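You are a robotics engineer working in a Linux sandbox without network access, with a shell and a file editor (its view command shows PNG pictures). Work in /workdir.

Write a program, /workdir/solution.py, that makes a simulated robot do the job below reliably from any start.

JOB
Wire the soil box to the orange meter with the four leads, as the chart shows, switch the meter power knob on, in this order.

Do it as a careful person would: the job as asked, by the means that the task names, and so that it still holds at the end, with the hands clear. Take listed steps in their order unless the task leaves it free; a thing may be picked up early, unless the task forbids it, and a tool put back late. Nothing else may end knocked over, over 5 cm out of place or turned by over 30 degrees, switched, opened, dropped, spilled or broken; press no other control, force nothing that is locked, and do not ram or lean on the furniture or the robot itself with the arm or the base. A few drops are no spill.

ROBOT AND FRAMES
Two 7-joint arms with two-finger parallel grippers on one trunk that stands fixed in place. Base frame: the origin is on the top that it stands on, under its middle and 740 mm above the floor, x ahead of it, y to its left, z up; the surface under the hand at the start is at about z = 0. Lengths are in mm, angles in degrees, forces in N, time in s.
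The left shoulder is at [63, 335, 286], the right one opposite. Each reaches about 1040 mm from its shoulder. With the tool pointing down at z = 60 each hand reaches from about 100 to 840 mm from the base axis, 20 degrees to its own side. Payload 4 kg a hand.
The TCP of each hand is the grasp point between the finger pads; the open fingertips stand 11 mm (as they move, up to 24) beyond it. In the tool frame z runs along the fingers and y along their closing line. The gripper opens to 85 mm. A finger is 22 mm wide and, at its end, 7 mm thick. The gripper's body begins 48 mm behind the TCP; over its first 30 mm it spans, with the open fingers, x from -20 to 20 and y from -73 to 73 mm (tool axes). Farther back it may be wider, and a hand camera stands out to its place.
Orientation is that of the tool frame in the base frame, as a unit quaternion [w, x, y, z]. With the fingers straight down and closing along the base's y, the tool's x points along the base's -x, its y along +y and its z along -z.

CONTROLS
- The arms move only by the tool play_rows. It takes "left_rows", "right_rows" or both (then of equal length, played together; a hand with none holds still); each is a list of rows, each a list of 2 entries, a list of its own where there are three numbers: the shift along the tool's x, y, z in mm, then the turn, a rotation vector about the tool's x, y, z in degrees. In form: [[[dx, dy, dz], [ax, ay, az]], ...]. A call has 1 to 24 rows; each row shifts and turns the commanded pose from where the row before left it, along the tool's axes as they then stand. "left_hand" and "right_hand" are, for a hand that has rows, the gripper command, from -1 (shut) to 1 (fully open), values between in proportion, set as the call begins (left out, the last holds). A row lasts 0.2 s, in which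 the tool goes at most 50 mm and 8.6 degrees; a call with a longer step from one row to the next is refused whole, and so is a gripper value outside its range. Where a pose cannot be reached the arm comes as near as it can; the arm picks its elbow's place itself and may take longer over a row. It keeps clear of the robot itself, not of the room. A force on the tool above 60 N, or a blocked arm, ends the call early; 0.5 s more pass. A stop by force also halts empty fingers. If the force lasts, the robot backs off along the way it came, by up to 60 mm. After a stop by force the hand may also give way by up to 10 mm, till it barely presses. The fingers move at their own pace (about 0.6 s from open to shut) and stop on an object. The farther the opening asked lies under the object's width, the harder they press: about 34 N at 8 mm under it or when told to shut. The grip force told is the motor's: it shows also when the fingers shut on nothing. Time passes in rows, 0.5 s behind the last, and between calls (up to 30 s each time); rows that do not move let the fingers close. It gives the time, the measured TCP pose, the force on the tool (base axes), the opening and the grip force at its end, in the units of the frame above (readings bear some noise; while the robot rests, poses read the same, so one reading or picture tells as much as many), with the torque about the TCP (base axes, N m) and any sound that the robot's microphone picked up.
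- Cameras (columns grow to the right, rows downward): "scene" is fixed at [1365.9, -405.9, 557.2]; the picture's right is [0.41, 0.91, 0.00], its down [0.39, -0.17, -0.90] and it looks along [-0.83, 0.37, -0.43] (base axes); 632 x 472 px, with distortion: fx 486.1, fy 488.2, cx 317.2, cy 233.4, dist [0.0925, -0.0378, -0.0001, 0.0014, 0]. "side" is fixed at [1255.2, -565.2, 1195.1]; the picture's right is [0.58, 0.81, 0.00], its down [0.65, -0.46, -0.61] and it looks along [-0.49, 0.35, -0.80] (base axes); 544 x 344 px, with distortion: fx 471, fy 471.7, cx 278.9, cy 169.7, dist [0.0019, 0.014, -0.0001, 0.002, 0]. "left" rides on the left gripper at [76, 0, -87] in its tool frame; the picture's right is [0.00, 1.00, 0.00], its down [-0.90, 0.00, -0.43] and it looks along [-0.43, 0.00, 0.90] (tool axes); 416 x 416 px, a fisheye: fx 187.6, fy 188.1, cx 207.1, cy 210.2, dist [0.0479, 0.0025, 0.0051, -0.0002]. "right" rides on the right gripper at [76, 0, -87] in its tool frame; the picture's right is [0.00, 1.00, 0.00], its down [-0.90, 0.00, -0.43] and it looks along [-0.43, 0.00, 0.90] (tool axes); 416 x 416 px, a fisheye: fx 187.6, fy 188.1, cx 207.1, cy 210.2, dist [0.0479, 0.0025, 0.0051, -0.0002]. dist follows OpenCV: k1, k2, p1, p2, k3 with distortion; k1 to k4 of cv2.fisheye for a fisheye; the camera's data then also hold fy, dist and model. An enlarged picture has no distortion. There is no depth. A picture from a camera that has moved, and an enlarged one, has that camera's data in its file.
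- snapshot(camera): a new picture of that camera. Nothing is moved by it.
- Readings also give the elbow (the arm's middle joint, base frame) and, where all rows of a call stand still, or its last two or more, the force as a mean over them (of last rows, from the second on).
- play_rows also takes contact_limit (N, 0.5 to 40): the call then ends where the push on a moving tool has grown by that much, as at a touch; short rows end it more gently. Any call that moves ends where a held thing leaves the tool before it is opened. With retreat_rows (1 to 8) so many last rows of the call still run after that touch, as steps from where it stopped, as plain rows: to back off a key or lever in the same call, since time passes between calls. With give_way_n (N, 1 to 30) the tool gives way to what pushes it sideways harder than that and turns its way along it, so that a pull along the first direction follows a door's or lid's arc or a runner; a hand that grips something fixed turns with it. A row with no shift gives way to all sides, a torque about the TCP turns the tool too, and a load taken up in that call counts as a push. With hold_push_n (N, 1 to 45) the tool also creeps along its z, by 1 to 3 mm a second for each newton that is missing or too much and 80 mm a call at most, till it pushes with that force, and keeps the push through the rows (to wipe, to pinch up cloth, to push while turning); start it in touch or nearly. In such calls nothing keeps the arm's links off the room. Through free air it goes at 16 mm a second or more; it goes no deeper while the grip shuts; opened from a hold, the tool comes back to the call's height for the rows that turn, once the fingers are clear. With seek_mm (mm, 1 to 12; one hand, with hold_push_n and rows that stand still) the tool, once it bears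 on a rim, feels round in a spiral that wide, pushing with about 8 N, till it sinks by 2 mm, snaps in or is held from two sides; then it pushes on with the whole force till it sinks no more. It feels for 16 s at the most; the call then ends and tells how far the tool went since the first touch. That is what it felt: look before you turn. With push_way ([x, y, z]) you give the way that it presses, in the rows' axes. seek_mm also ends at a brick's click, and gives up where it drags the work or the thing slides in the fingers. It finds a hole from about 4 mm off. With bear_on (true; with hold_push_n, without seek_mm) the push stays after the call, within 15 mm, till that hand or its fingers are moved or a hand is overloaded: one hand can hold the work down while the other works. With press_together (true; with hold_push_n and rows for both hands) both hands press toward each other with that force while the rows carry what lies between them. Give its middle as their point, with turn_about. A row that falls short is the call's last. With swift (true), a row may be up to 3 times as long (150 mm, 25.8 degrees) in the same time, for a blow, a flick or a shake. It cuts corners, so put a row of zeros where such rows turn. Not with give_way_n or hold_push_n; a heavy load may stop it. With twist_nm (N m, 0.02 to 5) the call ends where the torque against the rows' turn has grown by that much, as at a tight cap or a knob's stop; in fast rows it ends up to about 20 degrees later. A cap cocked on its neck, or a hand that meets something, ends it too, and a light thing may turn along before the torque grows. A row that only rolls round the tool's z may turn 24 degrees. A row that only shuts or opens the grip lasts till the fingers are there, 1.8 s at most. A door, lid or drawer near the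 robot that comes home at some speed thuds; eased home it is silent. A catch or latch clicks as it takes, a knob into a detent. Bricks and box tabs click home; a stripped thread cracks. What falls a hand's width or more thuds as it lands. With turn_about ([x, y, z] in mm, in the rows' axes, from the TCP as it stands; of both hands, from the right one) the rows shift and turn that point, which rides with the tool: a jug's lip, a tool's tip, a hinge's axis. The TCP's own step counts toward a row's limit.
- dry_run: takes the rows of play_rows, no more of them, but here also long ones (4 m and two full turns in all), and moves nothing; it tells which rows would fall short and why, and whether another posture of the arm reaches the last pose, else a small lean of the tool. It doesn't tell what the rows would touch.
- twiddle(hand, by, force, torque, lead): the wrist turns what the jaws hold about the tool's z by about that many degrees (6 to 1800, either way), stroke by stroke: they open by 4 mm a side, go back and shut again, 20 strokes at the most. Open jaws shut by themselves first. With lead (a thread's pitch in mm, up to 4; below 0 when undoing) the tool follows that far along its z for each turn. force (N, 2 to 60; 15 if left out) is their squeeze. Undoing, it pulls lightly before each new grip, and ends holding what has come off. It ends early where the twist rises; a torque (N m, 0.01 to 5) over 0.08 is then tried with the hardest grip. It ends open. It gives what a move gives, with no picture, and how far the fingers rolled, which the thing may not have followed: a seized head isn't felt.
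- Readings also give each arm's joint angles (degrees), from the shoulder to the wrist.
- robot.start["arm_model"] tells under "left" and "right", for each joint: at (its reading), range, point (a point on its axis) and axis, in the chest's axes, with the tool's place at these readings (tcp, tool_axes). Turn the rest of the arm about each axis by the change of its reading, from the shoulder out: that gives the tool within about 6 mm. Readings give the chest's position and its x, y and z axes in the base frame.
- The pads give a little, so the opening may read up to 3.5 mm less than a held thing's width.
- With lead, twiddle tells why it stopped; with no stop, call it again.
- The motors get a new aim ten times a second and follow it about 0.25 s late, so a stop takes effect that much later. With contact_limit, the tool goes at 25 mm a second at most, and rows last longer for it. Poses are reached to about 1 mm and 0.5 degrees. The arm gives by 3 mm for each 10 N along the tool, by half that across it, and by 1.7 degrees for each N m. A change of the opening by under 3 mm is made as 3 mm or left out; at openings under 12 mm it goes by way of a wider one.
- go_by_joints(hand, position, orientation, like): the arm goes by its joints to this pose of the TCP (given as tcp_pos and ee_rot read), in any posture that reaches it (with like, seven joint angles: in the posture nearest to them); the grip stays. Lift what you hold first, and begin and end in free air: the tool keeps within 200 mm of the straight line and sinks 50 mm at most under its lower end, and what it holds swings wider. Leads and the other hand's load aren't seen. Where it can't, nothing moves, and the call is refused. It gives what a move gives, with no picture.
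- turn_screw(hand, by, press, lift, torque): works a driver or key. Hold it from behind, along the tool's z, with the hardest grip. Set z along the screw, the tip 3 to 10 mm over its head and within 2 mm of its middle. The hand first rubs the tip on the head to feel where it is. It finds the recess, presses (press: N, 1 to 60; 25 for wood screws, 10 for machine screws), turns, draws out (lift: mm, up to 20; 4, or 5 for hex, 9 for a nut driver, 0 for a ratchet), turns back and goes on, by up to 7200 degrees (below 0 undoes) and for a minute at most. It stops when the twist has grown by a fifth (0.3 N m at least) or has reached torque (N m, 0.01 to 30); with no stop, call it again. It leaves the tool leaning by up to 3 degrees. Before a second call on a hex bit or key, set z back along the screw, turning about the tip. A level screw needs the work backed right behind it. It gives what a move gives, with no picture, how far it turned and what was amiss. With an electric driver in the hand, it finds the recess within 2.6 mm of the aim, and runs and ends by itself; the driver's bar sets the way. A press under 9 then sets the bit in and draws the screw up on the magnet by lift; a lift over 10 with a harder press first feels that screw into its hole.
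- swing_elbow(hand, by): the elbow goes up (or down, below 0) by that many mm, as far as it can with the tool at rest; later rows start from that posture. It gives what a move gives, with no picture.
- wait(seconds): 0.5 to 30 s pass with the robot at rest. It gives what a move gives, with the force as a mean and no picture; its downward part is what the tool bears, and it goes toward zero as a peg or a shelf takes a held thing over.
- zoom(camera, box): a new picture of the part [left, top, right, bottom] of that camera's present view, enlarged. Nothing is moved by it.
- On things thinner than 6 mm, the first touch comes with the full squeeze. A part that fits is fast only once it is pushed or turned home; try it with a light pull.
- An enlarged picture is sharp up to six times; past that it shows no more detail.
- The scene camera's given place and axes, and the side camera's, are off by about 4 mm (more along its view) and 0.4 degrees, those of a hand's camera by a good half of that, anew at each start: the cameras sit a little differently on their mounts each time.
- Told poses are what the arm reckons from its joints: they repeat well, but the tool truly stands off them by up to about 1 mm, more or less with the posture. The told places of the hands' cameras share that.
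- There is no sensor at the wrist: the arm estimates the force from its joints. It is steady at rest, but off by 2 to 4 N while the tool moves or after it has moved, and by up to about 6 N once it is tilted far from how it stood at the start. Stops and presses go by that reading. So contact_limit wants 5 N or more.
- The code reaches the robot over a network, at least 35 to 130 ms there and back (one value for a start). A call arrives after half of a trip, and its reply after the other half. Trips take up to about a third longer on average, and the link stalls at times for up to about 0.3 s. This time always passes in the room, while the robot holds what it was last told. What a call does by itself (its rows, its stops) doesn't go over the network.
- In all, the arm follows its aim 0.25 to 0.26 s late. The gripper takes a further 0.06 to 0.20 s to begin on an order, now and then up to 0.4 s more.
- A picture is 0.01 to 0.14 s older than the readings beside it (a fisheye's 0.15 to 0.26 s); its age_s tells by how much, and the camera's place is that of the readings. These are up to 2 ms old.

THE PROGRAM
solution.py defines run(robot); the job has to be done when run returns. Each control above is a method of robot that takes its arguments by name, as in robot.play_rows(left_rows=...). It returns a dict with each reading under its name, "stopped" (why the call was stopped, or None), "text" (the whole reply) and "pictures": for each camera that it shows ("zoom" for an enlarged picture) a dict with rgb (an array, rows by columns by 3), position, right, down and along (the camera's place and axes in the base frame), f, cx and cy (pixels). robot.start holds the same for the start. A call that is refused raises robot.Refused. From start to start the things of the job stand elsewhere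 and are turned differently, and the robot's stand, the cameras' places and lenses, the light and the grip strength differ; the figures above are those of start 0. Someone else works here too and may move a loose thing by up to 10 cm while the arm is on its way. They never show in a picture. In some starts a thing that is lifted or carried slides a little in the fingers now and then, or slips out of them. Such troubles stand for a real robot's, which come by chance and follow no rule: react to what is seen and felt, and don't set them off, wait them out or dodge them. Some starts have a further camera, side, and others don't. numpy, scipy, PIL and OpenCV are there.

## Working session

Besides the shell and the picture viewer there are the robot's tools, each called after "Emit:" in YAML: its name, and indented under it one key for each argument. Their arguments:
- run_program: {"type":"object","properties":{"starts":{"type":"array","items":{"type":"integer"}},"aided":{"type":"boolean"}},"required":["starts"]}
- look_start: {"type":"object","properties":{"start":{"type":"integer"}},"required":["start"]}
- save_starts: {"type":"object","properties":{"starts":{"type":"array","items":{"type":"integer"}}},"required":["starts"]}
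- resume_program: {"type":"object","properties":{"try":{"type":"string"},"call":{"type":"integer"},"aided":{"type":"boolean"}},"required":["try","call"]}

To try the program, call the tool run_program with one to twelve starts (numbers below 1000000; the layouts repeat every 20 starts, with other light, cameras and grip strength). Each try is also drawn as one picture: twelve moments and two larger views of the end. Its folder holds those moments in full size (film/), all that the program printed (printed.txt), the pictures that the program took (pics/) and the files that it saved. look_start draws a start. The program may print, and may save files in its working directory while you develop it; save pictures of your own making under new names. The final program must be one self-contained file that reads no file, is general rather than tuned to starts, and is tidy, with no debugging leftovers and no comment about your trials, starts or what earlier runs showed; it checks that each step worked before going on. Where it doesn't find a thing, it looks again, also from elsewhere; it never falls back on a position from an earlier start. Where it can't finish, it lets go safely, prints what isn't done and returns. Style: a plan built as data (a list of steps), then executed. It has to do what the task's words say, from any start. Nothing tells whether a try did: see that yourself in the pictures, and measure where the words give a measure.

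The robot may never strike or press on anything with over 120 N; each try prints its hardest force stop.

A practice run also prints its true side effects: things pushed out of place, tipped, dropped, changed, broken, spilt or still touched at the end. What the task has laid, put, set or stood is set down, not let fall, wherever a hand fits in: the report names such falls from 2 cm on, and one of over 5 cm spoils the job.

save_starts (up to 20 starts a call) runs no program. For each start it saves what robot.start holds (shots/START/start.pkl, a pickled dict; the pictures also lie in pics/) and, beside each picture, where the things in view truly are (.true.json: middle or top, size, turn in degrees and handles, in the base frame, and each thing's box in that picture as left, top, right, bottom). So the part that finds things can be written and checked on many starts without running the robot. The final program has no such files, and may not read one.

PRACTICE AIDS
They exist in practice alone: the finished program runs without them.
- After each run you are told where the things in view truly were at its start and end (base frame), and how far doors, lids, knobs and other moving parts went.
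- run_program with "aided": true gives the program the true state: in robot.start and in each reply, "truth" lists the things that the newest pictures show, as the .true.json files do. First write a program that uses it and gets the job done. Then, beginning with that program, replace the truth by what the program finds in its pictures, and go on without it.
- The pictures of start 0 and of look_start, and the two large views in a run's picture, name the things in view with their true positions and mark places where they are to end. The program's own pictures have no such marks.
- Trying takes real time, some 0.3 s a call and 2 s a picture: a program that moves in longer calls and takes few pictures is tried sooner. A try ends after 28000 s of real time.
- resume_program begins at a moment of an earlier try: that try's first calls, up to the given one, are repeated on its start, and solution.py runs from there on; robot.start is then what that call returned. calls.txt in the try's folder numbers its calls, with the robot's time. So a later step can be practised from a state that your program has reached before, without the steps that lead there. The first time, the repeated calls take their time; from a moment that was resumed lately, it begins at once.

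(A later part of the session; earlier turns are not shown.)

```bash
cd /workdir; cat src/a_head.py src/b_vis.py
```

```text
"""Wire the soil box to the meter as the chart shows, then switch the meter on.

The right hand finds everything with its camera, carries the plugs and turns the knob.
The left hand backs up each instrument while a plug is pushed home.
Lengths are in mm, angles in degrees, places in the robot's base frame.
"""
import copy
import itertools
from dataclasses import dataclass, field
from functools import partial

import cv2
import numpy as np
from scipy import ndimage
from scipy.optimize import least_squares
from scipy.spatial.transform import Rotation

# Hue of each lead, and how far from it a pixel may lie.
HUES = {"red": (0, 13), "yellow": (60, 24), "green": (135, 35), "blue": (222, 28)}

# The order of the plugs. A finished lead springs out in a wide bow across the trays, so the
# leads whose bows would lie over other plugs are finished last.
ORDER = [("red", "meter"), ("yellow", "soil box"), ("red", "soil box"), ("blue", "soil box"),
         ("green", "meter"), ("blue", "meter"), ("green", "soil box"), ("yellow", "meter")]

# A plug, along its axis from the middle of its body: cable sleeve, body, pin.
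SLEEVE_END, BODY_END, BODY_FRONT, PIN_TIP = -24.0, -14.0, 14.0, 26.0
BODY_RADIUS = 5.8
LYING_Z = 9.5                       # height of a plug's axis on its tray

SOCKET_Z = 40.0
RING_INNER, RING_OUTER = 4.5, 7.5   # the white ring round a socket
KNOB_PLACE = (60.0, 52.0)           # on the meter: along its front, and behind it
KNOB_BASE_Z, KNOB_TOP_Z = 96.0, 109.0
KNOB_OFF, KNOB_ON = 150.0, 30.0     # where the pointer stands, from the meter's front edge

GOOD_MATCH = 0.68                   # overlap of a plug's outline with its colour
CRISP_RING = 0.25

# The hand: where the shut fingertips end, and its half sizes (x, y) at several z of the tool.
FINGERTIP = 24.0
HAND_Z, HAND_X, HAND_Y = (-78, -58, -41, -20, -5, 24), (22, 20, 20, 20, 12, 11), (60, 57, 49, 39, 30, 17)
GRIP_PITCH = 6.0                    # keeps the knuckles off the front that a plug goes into
GRIP_BEHIND = 3.0                   # the pads' middle lies this far behind the body's
GRIP_DEPTH = 19.4                   # from the TCP down to a plug that was taken off a floor
PLUG_OPENING = 20.0
YAW_RANGE = (-25.0, 290.0)          # of the right tool, with the elbow turned inward
ELBOW_INWARD = [50, 28, 57, 110, -42, 50, -80]

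# Where things are looked for, and the poses (TCP, yaw, pitch) to look from.
WORK_LOW, WORK_HIGH = np.array([180.0, -400.0]), np.array([940.0, 0.0])
CHART_VIEWS = [((560, -230, 260), 90, 55), ((620, -200, 300), 90, 50), ((500, -200, 300), 80, 50)]
BENCH_VIEWS = [((560, -270, 200), 90, 30), ((470, -290, 230), 90, 22), ((660, -290, 230), 90, 22)]

TOUCH = 6.0                         # N, ends a guarded move
HARDEST_PUSH = 48.0                 # N, on a plug
TRIES = 6

UP = np.array([0.0, 0.0, 1.0])


class Trouble(Exception):
    """A step did not work."""


# ---------------------------------------------------------------- geometry

def heading(yaw, pitch=0.0):
    yaw, pitch = np.radians([yaw, pitch])
    return np.array([np.cos(yaw) * np.cos(pitch), np.sin(yaw) * np.cos(pitch), np.sin(pitch)])


def wrap(angle, middle=0.0):
    return (angle - middle + 180.0) % 360.0 - 180.0 + middle


def ramp(value, low, high):
    return np.clip((value - low) / (high - low), 0.0, 1.0)


def tool_axes(yaw, pitch=0.0, roll=0.0):
    """Fingers down, a held plug pointing along yaw and the camera behind it.

    Pitch leans the wrist back from the plug's tip, roll leans it to the tip's right.
    """
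    turn = Rotation.from_euler("ZXY", [yaw, roll, -pitch], degrees=True)
    return turn.as_matrix() @ np.diag([-1.0, 1.0, -1.0])


def corners(middle, half):
    signs = np.array([[i, j, k] for i in (-1, 1) for j in (-1, 1) for k in (-1, 1)])
    return np.asarray(middle) + signs * half


def level_grid(low, high, z, step):
    """Points of a level rectangle, rows along y and columns along x."""
    x, y = np.meshgrid(np.arange(low[0], high[0], step), np.arange(low[1], high[1], step))
    return np.stack([x, y, np.full_like(x, z)], axis=-1)


@dataclass
class Plug:
    """Where a plug's middle is and which way its pin points."""
    place: np.ndarray
    yaw: float
    pitch: float = 0.0

    @property
    def axis(self):
        return heading(self.yaw, self.pitch)


@dataclass
class Instrument:
    """A case with four sockets in its front; place is the middle of their row."""
    name: str
    spacing: float
    size: tuple                     # width, depth behind the sockets, height
    place: np.ndarray = None
    yaw: float = 0.0
    wiring: dict = field(default_factory=dict)     # colour -> socket, from the left
    seated: set = field(default_factory=set)       # colours that are plugged in

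    @property
    def inward(self):
        return heading(self.yaw + 90)

    def offset(self, colour):
        return (self.wiring[colour] - 1.5) * self.spacing

    def socket(self, colour):
        return self.place + self.offset(colour) * heading(self.yaw)

    def home(self, colour):
        return Plug(self.socket(colour) - BODY_FRONT * self.inward, self.yaw + 90)

    def surface(self):
        """Points on the case's top and front, and on the plugs in it."""
        width, depth, height = self.size
        across = np.linspace(-width / 2, width / 2, 40)
        local = [(x, y, height) for x in across for y in np.linspace(0, depth, 15)]
        local += [(x, 0, z) for x in across for z in np.linspace(0, height, 12)]
        local += [(self.offset(colour) + x, -y, SOCKET_Z + 6)
                  for colour in self.seated for x in (-5, 5) for y in range(0, 40, 6)]
        return self.place - SOCKET_Z * UP + np.array(local) @ [heading(self.yaw), self.inward, UP]


# ---------------------------------------------------------------- pictures

class View:
    """A picture of the hand camera, corrected for its mount (shift, turn) and colour cast."""

    def __init__(self, picture, mount=(0.0,) * 6, white=1.0):
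        self.picture, self.white = picture, white
        axes = np.array([picture["right"], picture["down"], picture["along"]]).T
        self.eye = picture["position"] + axes @ mount[:3]
        self.axes = axes @ Rotation.from_rotvec(mount[3:], degrees=True).as_matrix()
        self.focus = np.array([picture["f"], picture.get("fy", picture["f"])])
        self.centre = np.array([picture["cx"], picture["cy"]])
        self.layers = {}

    def moved(self, turn, origin):
        """The same picture in a frame that is turned about origin."""
        view = copy.copy(self)
        view.eye, view.axes = turn @ (self.eye - origin), turn @ self.axes
        return view

    def pixels(self, points):
        local = (np.asarray(points) - self.eye) @ self.axes
        side, depth = local[..., :2], local[..., 2:]
        if self.picture.get("model") != "fisheye":
            return self.centre + self.focus * side / np.maximum(depth, 1e-3)
        radius = np.linalg.norm(side, axis=-1, keepdims=True) + 1e-9
        angle = np.arctan2(radius, depth)
        bend = np.polyval([*self.picture["dist"][::-1], 1.0], angle ** 2)
        return self.centre + self.focus * side / radius * angle * bend

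    def rays(self, pixels):
        """Directions of pixels of an enlarged picture."""
        flat = (pixels - self.centre) / self.focus
        rays = flat @ self.axes[:, :2].T + self.axes[:, 2]
        return rays / np.linalg.norm(rays, axis=-1, keepdims=True)

    def layer(self, name):
        """How much each pixel, from 0 to 1, has a lead's colour, is "white" or is "grey"."""
        if not self.layers:
            rgb = (self.picture["rgb"] / 255.0 / self.white).astype(np.float32)
            hsv = cv2.cvtColor(cv2.GaussianBlur(rgb, (0, 0), 0.6), cv2.COLOR_RGB2HSV)
            hue, saturation, value = np.moveaxis(hsv, -1, 0)
            vivid = ramp(saturation, 0.2, 0.42) * ramp(saturation * value, 0.025, 0.07)
            for colour, (middle, spread) in HUES.items():
                self.layers[colour] = vivid * ramp(spread - np.abs(wrap(hue - middle)), 0, 4)
            self.layers["lead"] = np.max(list(self.layers.values()), axis=0)
            self.layers["white"] = value * (1 - ramp(saturation, 0.25, 0.5))
            self.layers["grey"] = 1 - saturation
        return self.layers[name]

    def read(self, name, points):
        """A layer at points of the room; nan outside the picture."""
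        pixels = self.pixels(points)
        return ndimage.map_coordinates(self.layer(name), [pixels[..., 1], pixels[..., 0]],
                                       order=1, cval=np.nan)


def read(views, name, points):
    """A layer at points of the room, each from the last of the views that shows it."""
    values = np.zeros(np.shape(points)[:-1], np.float32)
    for view in views:
        seen = view.read(name, points)
        values = np.where(np.isnan(seen), values, seen)
    return values


def colour_cast(picture):
    """The colour of the bright, nearly grey things in a picture."""
    rgb = picture["rgb"].reshape(-1, 3).astype(float)
    value = rgb.max(axis=1)
    grey = (rgb.min(axis=1) > 0.7 * value) & (value >= np.percentile(value[value < 250], 85))
    cast = np.median(rgb[grey], axis=0) if grey.any() else np.ones(3)
    return cast / cast.mean()


def read_chart(view):
    """Socket numbers by colour for the chart's upper row (meter) and lower row (soil box).

    Each line ends in two dots, and the dots stand in two evenly spaced rows.
    """
    dots = []
    for colour in HUES:
        depth = ndimage.distance_transform_edt(view.layer(colour) > 0.6)
        cores, _ = ndimage.label((depth > 3.2) & (depth > 0.7 * ndimage.maximum_filter(depth, 21)))
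        boxes = [box for box in ndimage.find_objects(cores) if max(cores[box].shape) < 12]
        pixels = [[(part.start + part.stop) / 2 for part in box[::-1]] for box in boxes]
        dots.append([ray / ray[1] for ray in view.rays(np.reshape(pixels[:8], (-1, 2)))])
    rows = []
    for row in itertools.product(*dots):
        order = np.argsort([ray[0] for ray in row])
        steps = np.diff(np.array(row)[order], axis=0)
        pace = steps.mean(axis=0)
        if pace[0] > 3 * abs(pace[2]) + 0.04 and np.abs(steps - pace).max() < 0.2 * pace[0]:
            rows.append((np.mean(row, axis=0)[2], dict(zip(HUES, np.argsort(order).tolist()))))
    if len(rows) != 2:
        return None
    return [wiring for _, wiring in sorted(rows, key=lambda row: -row[0])]


def circle(yaw, radius, count):
    """A circle in the front of an instrument that is turned by yaw."""
    angle = np.linspace(0, 2 * np.pi, count, endpoint=False)[:, None]
    return radius * (np.cos(angle) * heading(yaw) + np.sin(angle) * UP)


def ring_likeness(views, places, yaw):
    """About 1 where a white ring with a darker middle stands on a dark front, else about 0."""
    def around(radius, count):
        return np.sort(read(views, "white", places[..., None, :] + circle(yaw, radius, count)))
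    ring, panel, hole = around(6.0, 8)[..., 2], around(10.0, 8)[..., 5], around(1.5, 3)[..., 0]
    return ramp((ring - np.maximum(panel, 0.8 * hole)) / (ring + 0.05), 0.1, 0.4)


def seated_likeness(views, colour, places, yaw):
    """About 1 where a plug of that colour sticks out of a socket."""
    def mean(across, depths):
        spots = [a * heading(yaw) - d * heading(yaw + 90) for a in across for d in depths]
        return read(views, colour, places[..., None, :] + np.array(spots)).mean(axis=-1)
    return np.maximum(mean((-4, 4), (3, 14, 26)) - mean((-11, 11), (8, 22)) - mean((0,), (-13,)), 0)


def centre_ring(views, guess, yaw, reach):
    """The middle of the ring near guess, in the plane of the front, and how crisp it shows."""
    def crispness(places):
        def around(radius):
            return read(views, "white", places[..., None, :] + circle(yaw, radius, 24))
        edges = [(around(RING_INNER + 0.6), around(RING_INNER - 0.6)),
                 (around(RING_OUTER - 0.6), around(RING_OUTER + 0.6))]
        return sum(np.maximum((light - dark) / (light + dark + 0.1), 0).mean(axis=-1) for light, dark in edges)

    place = guess
    for step, span in ((0.5, reach), (0.1, 0.5)):
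        shifts = np.arange(-span, span + step / 2, step)
        places = (place + shifts[:, None, None] * heading(yaw) + shifts[None, :, None] * UP).reshape(-1, 3)
        scores = crispness(places)
        place = places[scores.argmax()]
    return place, scores.max()


def on_level(eye, point, z):
    """Where the line of sight through a point meets the height z."""
    return eye + (point - eye) * (z - eye[2]) / (point[2] - eye[2])


def spot_instrument(views, instrument, low, high):
    """Rough place and yaw of an instrument whose sockets lie in a rectangle, or None."""
    step, colours = 1.5, list(instrument.wiring)
    grid = level_grid(low, high, SOCKET_Z, step)
    best, found = 2.3, None
    for facing in instrument.yaw + np.array([0, -25, 25]):
        rings = ring_likeness(views, grid, facing)
        maps = [seated_likeness(views, colour, grid, facing) if colour in instrument.seated else rings
                for colour in colours]
        maps = [ndimage.gaussian_filter(ndimage.maximum_filter(m, 3), 1.0) for m in maps]
        for yaw in facing + np.arange(-13, 13.5, 1.0):
            shifts = [-instrument.offset(colour) * heading(yaw)[1::-1] / step for colour in colours]
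            total = sum(ndimage.shift(m, np.round(shift), order=0) for m, shift in zip(maps, shifts))
            if total.max() > best:
                best, found = total.max(), (grid.reshape(-1, 3)[total.argmax()], yaw)
        if best > 3.3:
            break
    return found


def measure_instrument(view, instrument):
    """Refine an instrument's place and yaw from its rings and plugs; gives whether they showed.

    A plug that is seen to have come out is no longer counted as seated.
    """
    found, empty = {}, set()
    for colour in instrument.wiring:
        if colour in instrument.seated:
            plug, match = fit_plug([view], colour, instrument.home(colour), (5, 5, 0.01, 0.3, 0.01))
            if match > GOOD_MATCH:
                found[colour] = plug.place + BODY_FRONT * plug.axis
                continue
        ring, crisp = centre_ring([view], instrument.socket(colour), instrument.yaw, 5.0)
        bare = view.read("lead", ring + circle(instrument.yaw, RING_INNER, 12)).max() < 0.3
        if crisp > CRISP_RING and bare:
            found[colour] = on_level(view.eye, ring, SOCKET_Z)
            empty.add(colour)
    if len(found) < 3:
        return False

    def misses(pose):
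        return np.array([socket[:2] - pose[:2] - instrument.offset(colour) * heading(pose[2])[:2]
                         for colour, socket in found.items()])
    weights = np.array([[1.0 if colour in empty else 0.4] for colour in found])
    pose = least_squares(lambda pose: (weights * misses(pose)).ravel(), [*instrument.place[:2], instrument.yaw],
                         loss="soft_l1", f_scale=0.5).x
    if np.sum(np.linalg.norm(misses(pose), axis=1) < 3.0) < 3:
        return False
    instrument.place, instrument.yaw = np.array([*pose[:2], SOCKET_Z]), pose[2]
    instrument.seated -= empty | {colour for colour, miss in zip(found, misses(pose))
                                  if miss @ instrument.inward[:2] < -5.0}
    return True


def measure_knob(view, guess):
    """The knob's middle, at its top, and the direction of its white pointer; or None."""
    grid = level_grid(guess[:2] - 28, guess[:2] + 28, KNOB_BASE_Z, 0.4)
    patches, count = ndimage.label(ndimage.binary_closing(view.read("grey", grid) > 0.62, iterations=3))
    if not count:
        return None
    knob = ndimage.binary_fill_holes(patches == np.bincount(patches[patches > 0]).argmax())
    knob = ndimage.binary_opening(knob, iterations=6)
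    if not 450 < knob.sum() * 0.4 ** 2 < 1100:
        return None
    middle = np.array([*grid[knob].mean(axis=0)[:2], KNOB_TOP_Z])
    angles = np.arange(360)
    spokes = np.array([np.outer(np.arange(5, 13), heading(angle)) for angle in angles])
    light = ndimage.gaussian_filter1d(view.read("white", middle + spokes).mean(axis=1), 4, mode="wrap")
    if light.max() < 2 * np.median(light):
        return None
    return middle, float(light.argmax())


def spot_plugs(views, colour, low, high, known=()):
    """Things in a rectangle that look like a lying plug of that colour and aren't a known one."""
    step = 1.5
    grid = level_grid(low, high, LYING_Z, step)
    paint = read(views, colour, grid)
    for plug in known:
        paint[outside_plug(views[0].eye, grid.reshape(-1, 3), plug).reshape(paint.shape) < 6] = 0
    x, y = np.meshgrid(*[np.arange(-24, 25) * step] * 2)
    yaws, scores = np.arange(0, 360, 10), []
    for yaw in yaws:
        cos, sin, _ = heading(yaw)
        along, across = x * cos + y * sin, np.abs(y * cos - x * sin)
        parts = [(1.0, (np.abs(along) < BODY_FRONT) & (across < 5.5)),
                 (0.25, (along > -34) & (along < BODY_END) & (across < 2.5)),
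                 (-0.7, (np.abs(along) < BODY_FRONT) & (across > 9.5) & (across < 13)),
                 (-0.4, (along > 19) & (along < 27) & (across < 5)),
                 (-0.2, (along > -34) & (along < -24) & (across > 6) & (across < 10))]
        kernel = sum(weight * part / part.sum() for weight, part in parts)
        scores.append(cv2.filter2D(paint, -1, kernel, borderType=cv2.BORDER_CONSTANT))
    best, which = np.max(scores, axis=0), np.argmax(scores, axis=0)
    plugs = []
    while best.max() > 0.7 and len(plugs) < 4:
        at = np.unravel_index(best.argmax(), best.shape)
        plugs.append(Plug(grid[at], float(yaws[which[at]])))
        near = grid - plugs[-1].place
        best[(np.abs(near @ plugs[-1].axis) < 45) & (np.abs(near @ heading(plugs[-1].yaw + 90)) < 11)] = 0
    return plugs


def outside_plug(eye, points, plug):
    """How far the line of sight through each point passes outside a plug's coloured part."""
    axis, start = plug.axis, eye - plug.place
    rays = (points - eye) / np.linalg.norm(points - eye, axis=1, keepdims=True)
    lengthwise = rays @ axis
    crosswise = rays - lengthwise[:, None] * axis
    spread = np.linalg.norm(crosswise, axis=1) + 1e-9
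    along = start @ axis - lengthwise * (crosswise @ start) / spread ** 2
    across = np.abs(crosswise @ np.cross(start, axis)) / spread

    def outside(radius, rear, front):
        overhang = np.abs(lengthwise) / spread * np.sqrt(np.maximum(radius ** 2 - across ** 2, 0))
        return np.maximum(across - radius, (np.maximum(rear - along, along - front) - overhang) * spread)
    sleeve = np.interp(along, [SLEEVE_END, BODY_END], [2.8, 4.4])
    return np.minimum(outside(BODY_RADIUS, BODY_END, BODY_FRONT), outside(sleeve, SLEEVE_END, BODY_END))


def fit_plug(views, colour, guess, doubt):
    """Fit a plug's outline to enlarged pictures; doubt is that of the guess's x, y, z, yaw, pitch.

    Gives the plug, and how well the colour matches its outline (1 at best).
    """
    start = np.array([*guess.place, guess.yaw, guess.pitch])
    doubt, change, match = np.array(doubt, float), np.zeros(5), 0.0

    def plug_at(change):
        pose = start + change * doubt
        return Plug(pose[:3], pose[3], pose[4])

    for softness, margin in ((1.2, 8.0), (0.4, 3.0)):
        plug, samples = plug_at(change), []
        across = heading(plug.yaw + 90)
        along, aside = np.meshgrid(np.arange(-22, 30, 0.7), np.arange(-16, 16, 0.7))
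        points = plug.place + along.reshape(-1, 1) * plug.axis + aside.reshape(-1, 1) * across
        for view in views:
            paint, any_lead = view.read(colour, points), view.read("lead", points)
            used = (outside_plug(view.eye, points, plug) < margin) & (any_lead - paint < 0.3)
            samples.append((view.eye, points[used], paint[used]))
        seen = np.concatenate([paint for _, _, paint in samples])
        if len(seen) < 500 * len(views):
            return guess, 0.0

        def drawn(change):
            gaps = [outside_plug(eye, spots, plug_at(change)) for eye, spots, _ in samples]
            return 0.5 - 0.5 * np.tanh(np.concatenate(gaps) / (2 * softness))

        change = least_squares(lambda c: np.concatenate([drawn(c) - seen, c]), change, max_nfev=20).x
        match = np.minimum(drawn(change), seen).sum() / np.maximum(drawn(change), seen).sum()
    return plug_at(change), match


def cables_around(views, plug):
    """Where cables pass near a plug, as seen from above: (along, across) of their points."""
    along, across = np.meshgrid(np.arange(-62.0, 62.0), np.arange(-21.0, 21.1))
    points = plug.place + along[..., None] * heading(plug.yaw) + across[..., None] * heading(plug.yaw + 90)
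    taken = np.zeros(along.shape, bool)
    for height in range(-6, 40, 5):
        shown = []
        for view in views:
            raised = (points + height * UP).reshape(-1, 3)
            shown.append((view.read("lead", raised) > 0.5) & (outside_plug(view.eye, raised, plug) > 1.5))
        taken |= np.all(shown, axis=0).reshape(along.shape)
    return along[taken], np.abs(across[taken])


def fit_mount(sightings):
    """The camera mount with which the sightings (view, place) of each lying plug agree best."""
    def misses(mount):
        result = [mount / [3, 3, 3, 0.3, 0.3, 0.3]]
        for group in sightings:
            places = []
            for view, place in group:
                true = View(view.picture, mount)
                places.append(on_level(true.eye, true.eye + true.axes @ ((place - view.eye) @ view.axes), LYING_Z))
            result.append((places - np.mean(places, axis=0))[:, :2].ravel() / 0.5)
        return np.concatenate(result)
    return least_squares(misses, np.zeros(6), loss="soft_l1").x
```

```bash
cd /workdir; cat src/c_job.py; cat src/z_dbg.py; cat build.sh; cat dv.py; cat pv.py; cat lg.sh
```

```text
# ---------------------------------------------------------------- robot

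def wrist_yaw(yaw):
    """The nearest yaw that the right wrist can take."""
    return float(np.clip(wrap(yaw, np.mean(YAW_RANGE)), *YAW_RANGE))


class Arm:
    """One arm, with the pose that it has been told to hold."""

    def __init__(self, robot, side):
        self.robot, self.side, self.reading = robot, side, robot.start
        self.place, self.axes = self.measured()

    def read(self, name):
        return np.array(self.reading[f"{self.side}_{name}"], float)

    def measured(self):
        return self.read("tcp_pos"), Rotation.from_quat(np.roll(self.read("ee_rot"), -1)).as_matrix()

    def row(self, shift, turn=(0.0, 0.0, 0.0)):
        """The row for a shift in the base frame and a turn in the tool's, noted as played."""
        row = [(self.axes.T @ shift).tolist(), list(turn)]
        self.place = self.place + shift
        self.axes = self.axes @ Rotation.from_rotvec(turn, degrees=True).as_matrix()
        return row

    def still(self, count=1):
        return [self.row(np.zeros(3))] * count

    def play(self, rows, opening=None, **options):
        """Gives whether the call was stopped; only a call that feels for something may be."""
        hand = {} if opening is None else {f"{self.side}_hand": 2 * opening / 85 - 1}
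        self.reading = self.robot.play_rows(**{f"{self.side}_rows": rows}, **hand, **options)
        stopped = self.reading["stopped"]
        if stopped or "hold_push_n" in options:
            self.place, self.axes = self.measured()
        if stopped and (not options or "left the tool" in stopped):
            raise Trouble(stopped)
        return bool(stopped)

    def move(self, place, axes=None, step=30.0, settle=False, **options):
        """Go straight to a pose; gives whether a touch ended the move."""
        axes = self.axes if axes is None else axes
        shift = np.asarray(place, float) - self.place
        turn = Rotation.from_matrix(self.axes.T @ axes).as_rotvec(degrees=True)
        count = int(np.ceil(max(1, np.linalg.norm(shift) / step, np.linalg.norm(turn) / 8)))
        rows = [self.row(shift / count, (turn / count).tolist()) for _ in range(count)] + self.still(2 * settle)
        return any(self.play(rows[i:i + 24], **options) for i in range(0, len(rows), 24))

    def reach(self, place, axes=None, within=2.5, **options):
        """Go to a pose in free air, and check that the tool got there."""
        axes = self.axes if axes is None else axes
        for _ in range(3):
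            self.move(place, axes, settle=True, **options)
            at, stands = self.measured()
            miss = np.linalg.norm(at - place)
            lean = np.degrees(Rotation.from_matrix(axes.T @ stands).magnitude())
            if miss < within and lean < 1.2:
                return
            self.place, self.axes = at, stands
        if miss > 6 or lean > 4:
            raise Trouble(f"the {self.side} hand doesn't get to {np.round(place)}")

    def swing(self, place, yaw, pitch=0.0, roll=0.0, **options):
        """Like reach, but a wide turn goes the way round that the wrist allows."""
        forward = -self.axes[:, 0]
        now = wrap(np.degrees(np.arctan2(forward[1], forward[0])), np.mean(YAW_RANGE))
        if abs(yaw - now) > 150:
            self.move((self.place + place) / 2, tool_axes((yaw + now) / 2), **options)
        self.reach(place, tool_axes(yaw, pitch, roll), **options)

    def rise(self, z, **options):
        self.move([*self.place[:2], max(z, self.place[2])], **options)

    def grip(self, opening):
        self.play(self.still(), opening=opening)
        return float(self.read("width"))


class Camera:
    """The camera on the right hand."""

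    def __init__(self, robot, arm):
        self.robot, self.arm, self.lens = robot, arm, robot.start["pictures"]["right"]
        self.mount, self.white = np.zeros(6), colour_cast(self.lens)
        place, axes = arm.measured()
        self.in_tool = View(self.lens).moved(axes.T, place)

    def whole(self):
        return View(self.robot.snapshot(camera="right")["pictures"]["right"], self.mount, self.white)

    def close_up(self, points):
        """An enlarged picture that shows these points."""
        place, axes = self.arm.measured()
        pixels = self.in_tool.pixels((points - place) @ axes)
        size = self.lens["rgb"].shape[0]
        low = np.clip(np.floor(pixels.min(axis=0)), 0, size - 40)
        high = np.clip(np.ceil(pixels.max(axis=0)), low + 40, size)
        reply = self.robot.zoom(camera="right", box=[int(edge) for edge in (*low, *high)])
        return View(reply["pictures"]["zoom"], self.mount, self.white)

    def look_down(self, eye, yaw, points, **options):
        """Bring the camera to eye, with the fingers down, and show these points."""
        self.arm.swing(eye - tool_axes(yaw) @ self.in_tool.eye, yaw, within=5, **options)
        return self.close_up(points)


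def clearance(tips, axes, eye, points):
    """Between points and a hand with its fingertips at tips and its camera at eye (tool frame)."""
    x, y, z = ((points - tips) @ axes + [0, 0, FINGERTIP]).T
    hand = np.max([np.abs(x) - np.interp(z, HAND_Z, HAND_X), np.abs(y) - np.interp(z, HAND_Z, HAND_Y),
                   z - FINGERTIP], axis=0)
    camera = np.max([np.abs(x - eye[0]) - 22, np.abs(y) - 25, z - eye[2] - 18], axis=0)
    return np.minimum(hand, camera).min()


# ---------------------------------------------------------------- the job

class Job:
    def __init__(self, robot):
        self.robot = robot
        self.right, self.left = Arm(robot, "right"), Arm(robot, "left")
        self.left_rest = self.left.measured()
        self.camera = Camera(robot, self.right)
        self.meter = Instrument("meter", 50.0, (220.0, 132.0, 87.0))
        self.box = Instrument("soil box", 70.0, (270.0, 80.0, 70.0))
        self.instruments = (self.meter, self.box)
        self.taken_from = None      # where the plug in the hand lay
        self.backing = None         # the instrument that the left hand stands behind

    # ---- looking

    def get_ready(self):
        place, yaw, _ = BENCH_VIEWS[1]
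        arm, axes = self.right, tool_axes(yaw)
        orientation = np.roll(Rotation.from_matrix(axes).as_quat(), 1).tolist()
        arm.reading = self.robot.go_by_joints(hand="right", position=list(place), orientation=orientation,
                                              like=ELBOW_INWARD)
        arm.place, arm.axes = arm.measured()
        arm.reach(place, axes, within=5, opening=85)

    def study_chart(self):
        for place, yaw, pitch in CHART_VIEWS:
            self.right.swing(place, yaw, pitch, within=5)
            rows = read_chart(self.camera.close_up(corners([550, 150, 150], [270, 50, 90])))
            if rows:
                self.meter.wiring, self.box.wiring = rows
                return
        raise Trouble("the chart can't be read")

    def survey(self, colours=(), first=0):
        """Find both instruments; gives the loose plugs of these colours, the innermost first."""
        wanted, loose = list(self.instruments), {colour: [] for colour in colours}
        for place, yaw, pitch in BENCH_VIEWS[first:] + BENCH_VIEWS[:first]:
            self.right.swing(place, yaw, pitch, within=5, opening=85)
            views = [self.camera.close_up(corners([place[0] + side, -235, 20], [120, 85, 0]))
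                     for side in (-100, 100)]
            wanted = [instrument for instrument in wanted if not self.locate(instrument, views)]
            if wanted:
                continue
            for colour, plugs in loose.items():
                for plug in self.loose_plugs(colour, views):
                    if all(np.linalg.norm(plug.place - other.place) > 11 for other in plugs):
                        plugs.append(plug)
                plugs.sort(key=lambda plug: -plug.place[1])
            if all(len(loose[colour]) >= sum(colour not in i.seated for i in self.instruments) for colour in colours):
                break
        if wanted:
            raise Trouble(f"the {wanted[0].name} isn't found")
        return loose

    def locate(self, instrument, views):
        for search in (False, True):
            if search:
                rough = spot_instrument([self.camera.whole(), *views], instrument, WORK_LOW, WORK_HIGH)
                if rough is None:
                    return False
                instrument.place, instrument.yaw = rough
            if instrument.place is not None:
                view = self.camera.close_up(corners(instrument.place, [1.5 * instrument.spacing + 35, 35, 15]))
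                if measure_instrument(view, instrument):
                    return True
        return False

    def loose_plugs(self, colour, views):
        """The plugs of a colour that lie about, or hang in a socket without being home."""
        def best_fit(guess, yaw_doubt):
            return max((fit_plug([view], colour, guess, (5, 5, 0.01, yaw_doubt, 0.01)) for view in views),
                       key=lambda fit: fit[1])

        seated, plugs = [], []
        for instrument in self.instruments:
            home = instrument.home(colour)
            if colour in instrument.seated:
                seated.append(home)
                continue
            plug, match = best_fit(Plug(home.place - 6 * home.axis, home.yaw), 3)
            if match > GOOD_MATCH and np.linalg.norm(plug.place - home.place) < 15:
                plugs.append(plug)
        for guess in spot_plugs(views, colour, WORK_LOW, WORK_HIGH, seated + plugs):
            plug, match = best_fit(guess, 10)
            if match > GOOD_MATCH - 0.08 and all(outside_plug(views[0].eye, plug.place[None], other) > 3
                                                 for other in seated + plugs):
                plugs.append(plug)
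        return plugs

    def calibrate(self):
        """Find how the camera sits on its mount, from the plugs as seen from three sides."""
        plugs = [(colour, plug) for colour, found in self.survey(HUES).items() for plug in found]
        if len(plugs) < 3:
            raise Trouble("the leads aren't found")
        middle = np.mean([plug.place for _, plug in plugs], axis=0)
        sightings = [[] for _ in plugs]
        for yaw, ahead in ((180, 0), (90, 0), (0, 0), (0, 100)):
            self.right.swing(middle + ahead * heading(yaw) + 140 * UP, yaw, within=5)
            view = self.camera.close_up(corners(middle, [135, 100, 0]))
            for group, (colour, guess) in zip(sightings, plugs):
                plug, match = fit_plug([view], colour, guess, (5, 5, 0.01, 10, 0.01))
                if match > 0.8:
                    group.append((view, plug.place))
        self.camera.mount = fit_mount([group for group in sightings if len(group) > 2])

    # ---- taking a plug

    def measure_plug(self, colour, candidates):
        """The first candidate that a close look from two sides bears out, and those pictures."""
        seated = [i.home(colour).place for i in self.instruments if colour in i.seated]
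        for rough in candidates:
            yaw = wrist_yaw(rough.yaw)
            views = [self.camera.look_down(rough.place + 215 * UP + side * heading(yaw + 90), yaw,
                                           corners(rough.place, [60, 60, 0]), opening=PLUG_OPENING)
                     for side in (-40, 40)]
            guesses = [Plug(rough.place + shift * rough.axis, rough.yaw + turn)
                       for shift in (-12, 0, 12) for turn in (0, 180)]
            plug, match = max((fit_plug(views, colour, guess, (5, 5, 5, 10, 8)) for guess in guesses),
                              key=lambda fit: fit[1])
            if match > GOOD_MATCH and all(np.linalg.norm(plug.place - place) > 15 for place in seated):
                return Plug(plug.place, plug.yaw, plug.pitch if abs(plug.pitch) > 5 else 0.0), views
        raise Trouble(f"no loose {colour} plug is found")

    def clear_lean(self, plug, ahead):
        """The least roll that keeps the hand off the instruments, at the plug and ahead of it."""
        points = np.concatenate([instrument.surface() for instrument in self.instruments]
                                + [corners(self.knob_place(), [14, 14, KNOB_TOP_Z - KNOB_BASE_Z])])

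        def room(roll):
            axes = tool_axes(wrist_yaw(plug.yaw), GRIP_PITCH + plug.pitch, roll)
            tips = plug.place - GRIP_BEHIND * plug.axis + (FINGERTIP - GRIP_DEPTH) * axes[:, 2]
            return min(clearance(tips + shift * heading(plug.yaw), axes, self.camera.in_tool.eye, points)
                       for shift in {0, ahead})
        roll = min(range(-18, 19), key=lambda roll: abs(roll) + 10 * max(0.0, 1 - room(roll)))
        return roll if room(roll) > -2 else None

    def landing(self, plug, cables, attempt):
        """How far ahead of the grip, with what opening and roll the fingers come down clear of cables."""
        along, across = cables

        def cost(option):
            ahead, opening = option
            under = (np.abs(along + GRIP_BEHIND - ahead) < HAND_X[-1] + 2) & (across > opening / 2 - 2)
            return np.sum(under & (across < opening / 2 + 8)) + 0.2 * abs(ahead)
        options = [(ahead, PLUG_OPENING) for ahead in range(-45, 46, 3)] + [(45, 0.0)]
        if attempt % 3 == 2:        # the shortest way has failed twice
            options = [option for option in options if abs(option[0]) > 30]
        for ahead, opening in sorted(options, key=cost):
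            roll = self.clear_lean(plug, ahead)
            if roll is not None:
                return ahead, opening, roll
        raise Trouble("there is no room for the hand at the plug")

    def take(self, colour, candidates, attempt):
        """Pick a plug up; gives how it sits in the hand.

        Where a cable crosses it, the fingers come down beside that and sweep it away.
        """
        arm = self.right
        plug, views = self.measure_plug(colour, candidates)
        along, across = cables = cables_around(views, plug)
        ahead, opening, roll = self.landing(plug, cables, attempt)
        angles = wrist_yaw(plug.yaw), GRIP_PITCH + plug.pitch, roll
        wide = PLUG_OPENING + 28 * abs(np.sin(np.radians(angles[0] - plug.yaw)))
        down, forward = tool_axes(*angles)[:, 2], heading(plug.yaw)
        grip = plug.place - GRIP_BEHIND * plug.axis - GRIP_DEPTH * down

        arm.swing(grip + ahead * forward - 85 * down, *angles, opening=opening and wide)
        arm.reach(grip + ahead * forward - 18 * down, within=1.0)
        if ahead:
            if arm.move(grip + ahead * forward + 4 * down, step=3, contact_limit=TOUCH):
                arm.move(arm.place + 1.5 * UP)
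            arm.grip(wide)
            arm.move(grip + (arm.place - grip) @ down * down, step=6)
        touched = arm.move(grip + 5 * down, step=3, contact_limit=TOUCH)
        if touched:
            arm.move(arm.place + 0.6 * UP)
        width = arm.grip(0)
< truncated lines 298-323 >
....right.read("width") < 8 or match < 0.5:
            raise Trouble(f"the {colour} plug isn't in the hand")
        if abs(held.pitch) > 14 or not -3 < held.place[0] - 2 < 9:
            raise Trouble(f"the {colour} plug sits badly in the hand")
        return held, view

    # ---- plugging it in

    def aim(self, held, socket, instrument, gap):
        """The pose with which the held pin stands gap before a socket."""
        roll = -np.clip((socket[0] - 660) / 8, 0, 25)       # far out the wrist has to lean inward
        axes = tool_axes(instrument.yaw + 90, GRIP_PITCH - held.pitch, roll)
        tip = tool_axes(0, GRIP_PITCH).T @ (held.place + PIN_TIP * held.axis)
        return socket - gap * instrument.inward - axes @ tip, axes

    def depth(self, held, socket, instrument):
        """How far the held pin is in the socket."""
        place, axes = self.right.measured()
        tip = place + axes @ tool_axes(0, GRIP_PITCH).T @ (held.place + PIN_TIP * held.axis)
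        return (tip - socket) @ instrument.inward

    def line_up(self, colour, held, socket, instrument, gap):
        """Stand before the socket and see both it and the plug afresh."""
        self.right.reach(*self.aim(held, socket, instrument, gap), step=15, within=1.5)
        held, view = self.look_at_hand(colour, held)
        ring, crisp = centre_ring([view], socket, instrument.yaw, 7.0)
        if crisp < CRISP_RING:
            raise Trouble(f"the {colour} socket of the {instrument.name} isn't where it was seen")
        return held, on_level(view.eye, ring, SOCKET_Z)

    def back_up(self, instrument, socket):
        """Set the shut left fingers against the instrument's back, in line with the socket."""
        arm, inward, depth = self.left, instrument.inward, instrument.size[1]
        axes = tool_axes(instrument.yaw + 90, np.interp(depth, [80, 130], [-22, -14]),
                         -np.clip((socket[0] - 580) / 7, 0, 36))
        touching = socket + (depth + HAND_X[-1]) * inward - FINGERTIP * axes[:, 2]
        arm.reach(touching + 25 * inward + 120 * UP, axes, within=5, opening=0)
        self.backing = instrument
        arm.reach(touching + 14 * inward)
        if not arm.move(touching - 20 * inward, step=4, contact_limit=TOUCH):
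            raise Trouble(f"the left hand doesn't find the back of the {instrument.name}")

    def stand_off(self):
        if self.backing:
            inward, self.backing = self.backing.inward, None
            self.left.move(self.left.measured()[0] + 15 * inward)
            self.left.move(self.left.place + 20 * inward + 120 * UP)

    def squeeze(self, inward, right, left):
        """Both hands step toward each other; gives whether something snapped."""
        reading = self.robot.play_rows(right_rows=[self.right.row(right * inward)],
                                       left_rows=[self.left.row(-left * inward)])
        self.right.reading = self.left.reading = reading
        if reading["stopped"]:
            for arm in (self.right, self.left):
                arm.place, arm.axes = arm.measured()
            raise Trouble(reading["stopped"])
        return "snap" in reading["text"]

    def press_home(self, held, socket, instrument):
        """Feel the pin into the socket and push till it snaps; gives whether it did."""
        arm, inward = self.right, instrument.inward
        arm.move(self.aim(held, socket, instrument, -9)[0], step=3, contact_limit=TOUCH)
        snapped = "snap" in arm.reading["text"]
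        if not snapped and self.depth(held, socket, instrument) < 4:
            arm.play(arm.still(3), hold_push_n=10, seek_mm=4, push_way=(arm.axes.T @ inward).tolist())
            snapped = "snap" in arm.reading["text"]
        for _ in range(20):
            push = -arm.read("ft_force") @ inward
            if snapped or push > (HARDEST_PUSH if self.depth(held, socket, instrument) > 3 else 15):
                break
            snapped = self.squeeze(inward, 2.5, 2.0)
        leads = [(arm.place - arm.measured()[0]) @ inward, (self.left.measured()[0] - self.left.place) @ inward]
        for _ in range(2):
            self.squeeze(inward, *(-np.clip(leads, 0, 60) / 2))
        return snapped

    def plug_in(self, colour, held, instrument):
        arm, socket = self.right, instrument.socket(colour)
        place, axes = self.aim(held, socket, instrument, 55)
        arm.move(place + 25 * UP, axes, step=25)
        held, socket = self.line_up(colour, held, socket, instrument, 14)
        self.back_up(instrument, socket)
        for _ in range(3):
            held, socket = self.line_up(colour, held, socket, instrument, 6)
            arm.reach(*self.aim(held, socket, instrument, 3), within=1.0)
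            if self.press_home(held, socket, instrument):
                break
            arm.move(arm.place - 18 * instrument.inward, step=6)
        else:
            raise Trouble(f"the {colour} plug doesn't go into the {instrument.name}")
        instrument.seated.add(colour)
        self.taken_from = None
        arm.grip(PLUG_OPENING + 4)
        arm.move(arm.place - 75 * arm.axes[:, 2])
        self.stand_off()

    def let_go(self):
        """Lay a held plug down where it came from, and take both hands out of the way."""
        arm, spot, self.taken_from = self.right, self.taken_from, None
        if spot is not None and arm.grip(0) > 8 and np.linalg.norm(arm.place - spot[0]) > 5:
            arm.move(arm.place + 25 * arm.axes[:, 0], step=10)
            arm.rise(spot[0][2] + 50)
            arm.move(spot[0] - 50 * spot[1][:, 2], spot[1], step=20)
            arm.move(spot[0], step=5, contact_limit=TOUCH)
        arm.grip(max(PLUG_OPENING + 4, float(arm.read("width"))))
        arm.move(arm.place - max(0.0, 150 - arm.place[2]) * arm.axes[:, 2])
        self.stand_off()

    def connect(self, colour, instrument):
        for attempt in range(TRIES):
            try:
                plugs = self.survey([colour], first=attempt % len(BENCH_VIEWS))[colour]
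                if attempt > 2:
                    plugs.reverse()
                self.plug_in(colour, self.take(colour, plugs, attempt), instrument)
                return
            except Trouble as trouble:
                print(f"Trying again: {trouble}")
                self.let_go()
        raise Trouble(f"the {colour} lead isn't in the {instrument.name}")

    def check_wiring(self):
        for _ in range(3):
            self.survey()
            out = [(colour, i) for i in self.instruments for colour in HUES if colour not in i.seated]
            if not out:
                return
            for colour, instrument in out:
                self.connect(colour, instrument)
        raise Trouble("the plugs don't stay in")

    # ---- the knob

    def knob_place(self):
        meter = self.meter
        return (meter.place + KNOB_PLACE[0] * heading(meter.yaw) + KNOB_PLACE[1] * meter.inward
                + (KNOB_BASE_Z - SOCKET_Z) * UP)

    def find_knob(self):
        meter, guess = self.meter, self.knob_place()
        for height in (190, 230):
            view = self.camera.look_down(guess + height * UP, meter.yaw + 90, corners(guess, [35, 35, 0]), opening=30)
            knob = measure_knob(view, guess)
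            if knob:
                return knob
        raise Trouble("the knob isn't found")

    def switch_on(self):
        arm = self.right
        self.left.reach(*self.left_rest, within=5)
        for attempt in range(4):
            top, pointer = self.find_knob()
            pointer = wrap(pointer, self.meter.yaw + 90)
            to_go = pointer - self.meter.yaw - KNOB_ON
            if to_go < 8:
                return
            if attempt == 3:
                break
            arm.swing(top + (FINGERTIP + 15) * UP, pointer, within=1.2)
            if not arm.move(top + (FINGERTIP - 10) * UP, step=4, contact_limit=TOUCH) and 7 < arm.grip(0) < 15:
                arm.move(arm.place, tool_axes(pointer - to_go - 2), twist_nm=1.0 + 0.4 * attempt)
            arm.grip(26)
            arm.rise(top[2] + 70)
        raise Trouble("the knob doesn't turn to ON")

    def withdraw(self):
        place, yaw, pitch = BENCH_VIEWS[0]
        self.right.swing(np.add(place, 60 * UP), yaw, pitch, within=5)


def make_plan(job):
    """The steps, as (what it does, how)."""
    named = {instrument.name: instrument for instrument in job.instruments}
    return [("get ready", job.get_ready),
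            ("read the chart", job.study_chart),
            ("calibrate the hand camera", job.calibrate),
            *[(f"plug the {colour} lead into the {name}", partial(job.connect, colour, named[name]))
              for colour, name in ORDER],
            ("check the wiring", job.check_wiring),
            ("switch the meter on", job.switch_on),
            ("take the hands away", job.withdraw)]


def run(robot):
    job = Job(robot)
    plan = make_plan(job)
    for number, (name, step) in enumerate(plan):
        try:
            step()
        except (Trouble, robot.Refused) as trouble:
            print(f"Stopped: {trouble}")
            print("Not done: " + "; ".join(name for name, _ in plan[number:]))
            job.let_go()
            return
        print(f"Done: {name}")

# ======== DEBUG
import pickle as _pk, traceback as _tb, builtins as _b, time as _t
np.set_printoptions(precision=1,suppress=True,linewidth=200)
_LOG=open('log.txt','w'); _S=dict(n=0,clock=0,truth=None,calls=0); _PICS=[]
def log(*a): _LOG.write(f"[{_S['clock']:.0f}s c{_S['calls']} p{_S['n']}] "+' '.join(f'{x:.2f}' if isinstance(x,(float,np.floating)) else str(x) for x in a)+'\n'); _LOG.flush()
def print(*a):
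    log('>>',*a)
    if not str(a[0]).startswith('Done'): _b.print(f"[{_S['clock']:.0f}]",*[str(x)[:110] for x in a])
Plug.__repr__=lambda p:f'P{p.place} y{p.yaw:.1f} p{p.pitch:.1f}'
Instrument.__repr__=lambda i:i.name
class _R:
    def __init__(s,r): s.r=r; s.start=r.start; s.Refused=r.Refused
    def __getattr__(s,n):
        def f(**k):
            r=getattr(s.r,n)(**k); _S['calls']+=1; _S['clock']=r.get('clock',_S['clock'])
            if r.get('pictures'):
                for pic in r['pictures'].values():
                    _S['n']+=1; _PICS.append(({**pic,'rgb':cv2.imencode('.png',pic['rgb'])[1]},r.get('truth')))
                _S['truth']=r.get('truth')
            heard=[l[:90] for l in r['text'].split('\n') if l.startswith('heard') or 'short' in l or 'went since' in l]
            if r.get('stopped') or heard: log('   !',(r.get('stopped') or '')[:70],heard)
            return r
        return f
def _truth(name,place):
    T=[t for t in (_S['truth'] or []) if t['name']==name]
    if not T: return ''
    t=min(T,key=lambda t:np.linalg.norm(np.array(t['centre'])-place)); return f"TRUE {t['centre']} y{t['yaw']+90} t{t['tilt']}"
def _wrap(owner,name,fmt):
    f=owner[name] if isinstance(owner,dict) else getattr(owner,name)
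    def g(*a,**k):
        r=f(*a,**k)
        try:
            m=fmt(r,*a,**k)
            if m is not None: log(name,*m)
        except Exception as e: log(name,'fmt error',e)
        return r
    if isinstance(owner,dict): owner[name]=g
    else: setattr(owner,name,g)
_G=globals()
_wrap(_G,'fit_plug',lambda r,v,c,g,d:_S.update(match=r[1]) or (d[3]==.3 and _S.setdefault('all',[]).append(f'm{r[1]:.2f}')) or None)
_wrap(_G,'centre_ring',lambda r,*a:_S.update(crisp=r[1]) or (a[3]==5 and _S.setdefault('all',[]).append(f'r{r[1]:.2f}')) or None)
_wrap(_G,'fit_mount',lambda r,s:(np.round(r,2).tolist(),len(s)))
_wrap(_G,'spot_instrument',lambda r,v,i,*a:(i,r and r[0],r and r[1]))
_wrap(_G,'measure_instrument',lambda r,v,i:(i,i.place[:2],i.yaw,r,len(i.seated),_S.pop('all',[])))
_wrap(_G,'measure_knob',lambda r,*a:(r,))
_wrap(Job,'survey',lambda r,j,*a,**k:(r,))
_wrap(Job,'measure_plug',lambda r,j,c,g:(c,r[0],_truth(c+' plug',r[0].place)))
_wrap(Job,'landing',lambda r,j,p,c,a:(r,int((c[1]>8).sum())))
_wrap(Job,'look_at_hand',lambda r,j,c,h:(r[0],_S['match'],j.right.read('width')))
_wrap(Job,'line_up',lambda r,j,c,h,s,i,g:(r[1]-s,_S['crisp'],_truth(c+' plug',s)))
_wrap(Job,'back_up',lambda r,j,i,s:((j.left.measured()[0]+24*j.left.axes[:,2]-s),))
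_wrap(Job,'depth',lambda r,j,h,s,i:_S.setdefault('d',[]).append(f"{r:.1f}/{-j.right.read('ft_force')@i.inward:.0f}"))
_wrap(Job,'press_home',lambda r,j,h,s,i:(r,' '.join(_S.pop('d',[])),'end',float(j.depth(h,s,i)),_S.pop('d') and ''))
_run=run
def run(robot):
    t0=_t.time()
    try: _run(_R(robot))
    except Exception: _b.print(_tb.format_exc()[-900:]); log(_tb.format_exc())
    _b.print('end',_S['clock'],'real',round(_t.time()-t0))
    _pk.dump(_PICS,open('pics.pkl','wb'))
#!/bin/bash
cd /workdir; cat src/a_head.py src/b_vis.py src/c_job.py > main.py
if [ "$1" = final ]; then cp main.py solution.py; else cat main.py src/z_dbg.py > solution.py; fi
python3 -c "import ast;ast.parse(open('/workdir/solution.py').read())"; wc -l main.py
import pickle,time,sys
exec(open('src/a_head.py').read()+open('src/b_vis.py').read())
from mont import mont
np.set_printoptions(precision=1,suppress=True,linewidth=200)
def L(s,n): return pickle.load(open(f'runs/008_start{s}/{n}.pkl','rb'))
def outline(im,v,p,col=(255,0,255)):
    h,w=im.shape[:2]; px=np.stack(np.meshgrid(np.arange(w),np.arange(h)),-1).reshape(-1,2)
    g=outside_plug(v.eye,v.eye+100*v.rays(px),p).reshape(h,w)<0
    im[g&~ndimage.binary_erosion(g)]=col
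    cv2.circle(im,tuple(int(round(x)) for x in v.pixels(p.place+PIN_TIP*p.axis)),2,col,-1)
def bgr(v): return np.ascontiguousarray(v.picture['rgb'][...,::-1]).copy()
def lay(v,n): return cv2.cvtColor(np.uint8(255*v.layer(n).clip(0,1)),cv2.COLOR_GRAY2BGR)
_C={}
def PV(d,i,mount=None):
    if d not in _C:
        P=pickle.load(open(f'runs/{d}/pics.pkl','rb'))
        import re; m=re.search(r'fit_mount (\[.*?\])',open(f'runs/{d}/log.txt').read())
        for p,_ in P: p['rgb']=cv2.imdecode(p['rgb'],1)
        _C[d]=(P,np.array(eval(m.group(1))) if m else np.zeros(6),colour_cast({'rgb':cv2.imread(f'runs/{d}/pics/000_right.png')[...,::-1]}))
    P,m,w=_C[d]; return View(P[i-1][0],m,w)
import pickle,sys,cv2,numpy as np
from mont import mont
# pv.py cols scale run:idx,idx ...
ims=[]
for a in sys.argv[3:]:
    d,ix=a.split(':'); P=pickle.load(open(f'runs/{d}/pics.pkl','rb'))
    for i in ix.split(','):
        im=cv2.imdecode(P[int(i)-1][0]['rgb'],1)[...,::-1]; sc=float(sys.argv[2]); im=cv2.resize(im,None,fx=sc,fy=sc,interpolation=cv2.INTER_AREA)
        cv2.putText(im,d[4:].replace('start','')+':'+i,(3,14),0,.5,(255,0,255),1); ims.append(im)
cv2.imwrite('/tmp/a.png',mont(ims,int(sys.argv[1])))
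#!/bin/bash
# lg.sh dir from to [pattern]
awk -v a=$2 -v b=$3 '{t=substr($1,2)+0; if(t>=a&&t<=b)print}' runs/$1/log.txt | grep -v "force on the tool changed\|heard: snap" | sed 's/stopped in row//; s/measure_instrument/MI/; s/missing set()//; s/the right tool went since the first touch//; s/(right hand): it sank and bears again, or is held fro/sank/; s/  */ /g; s/\[ /[/g' | grep -E "${4:-.}" | cut -c1-170
```

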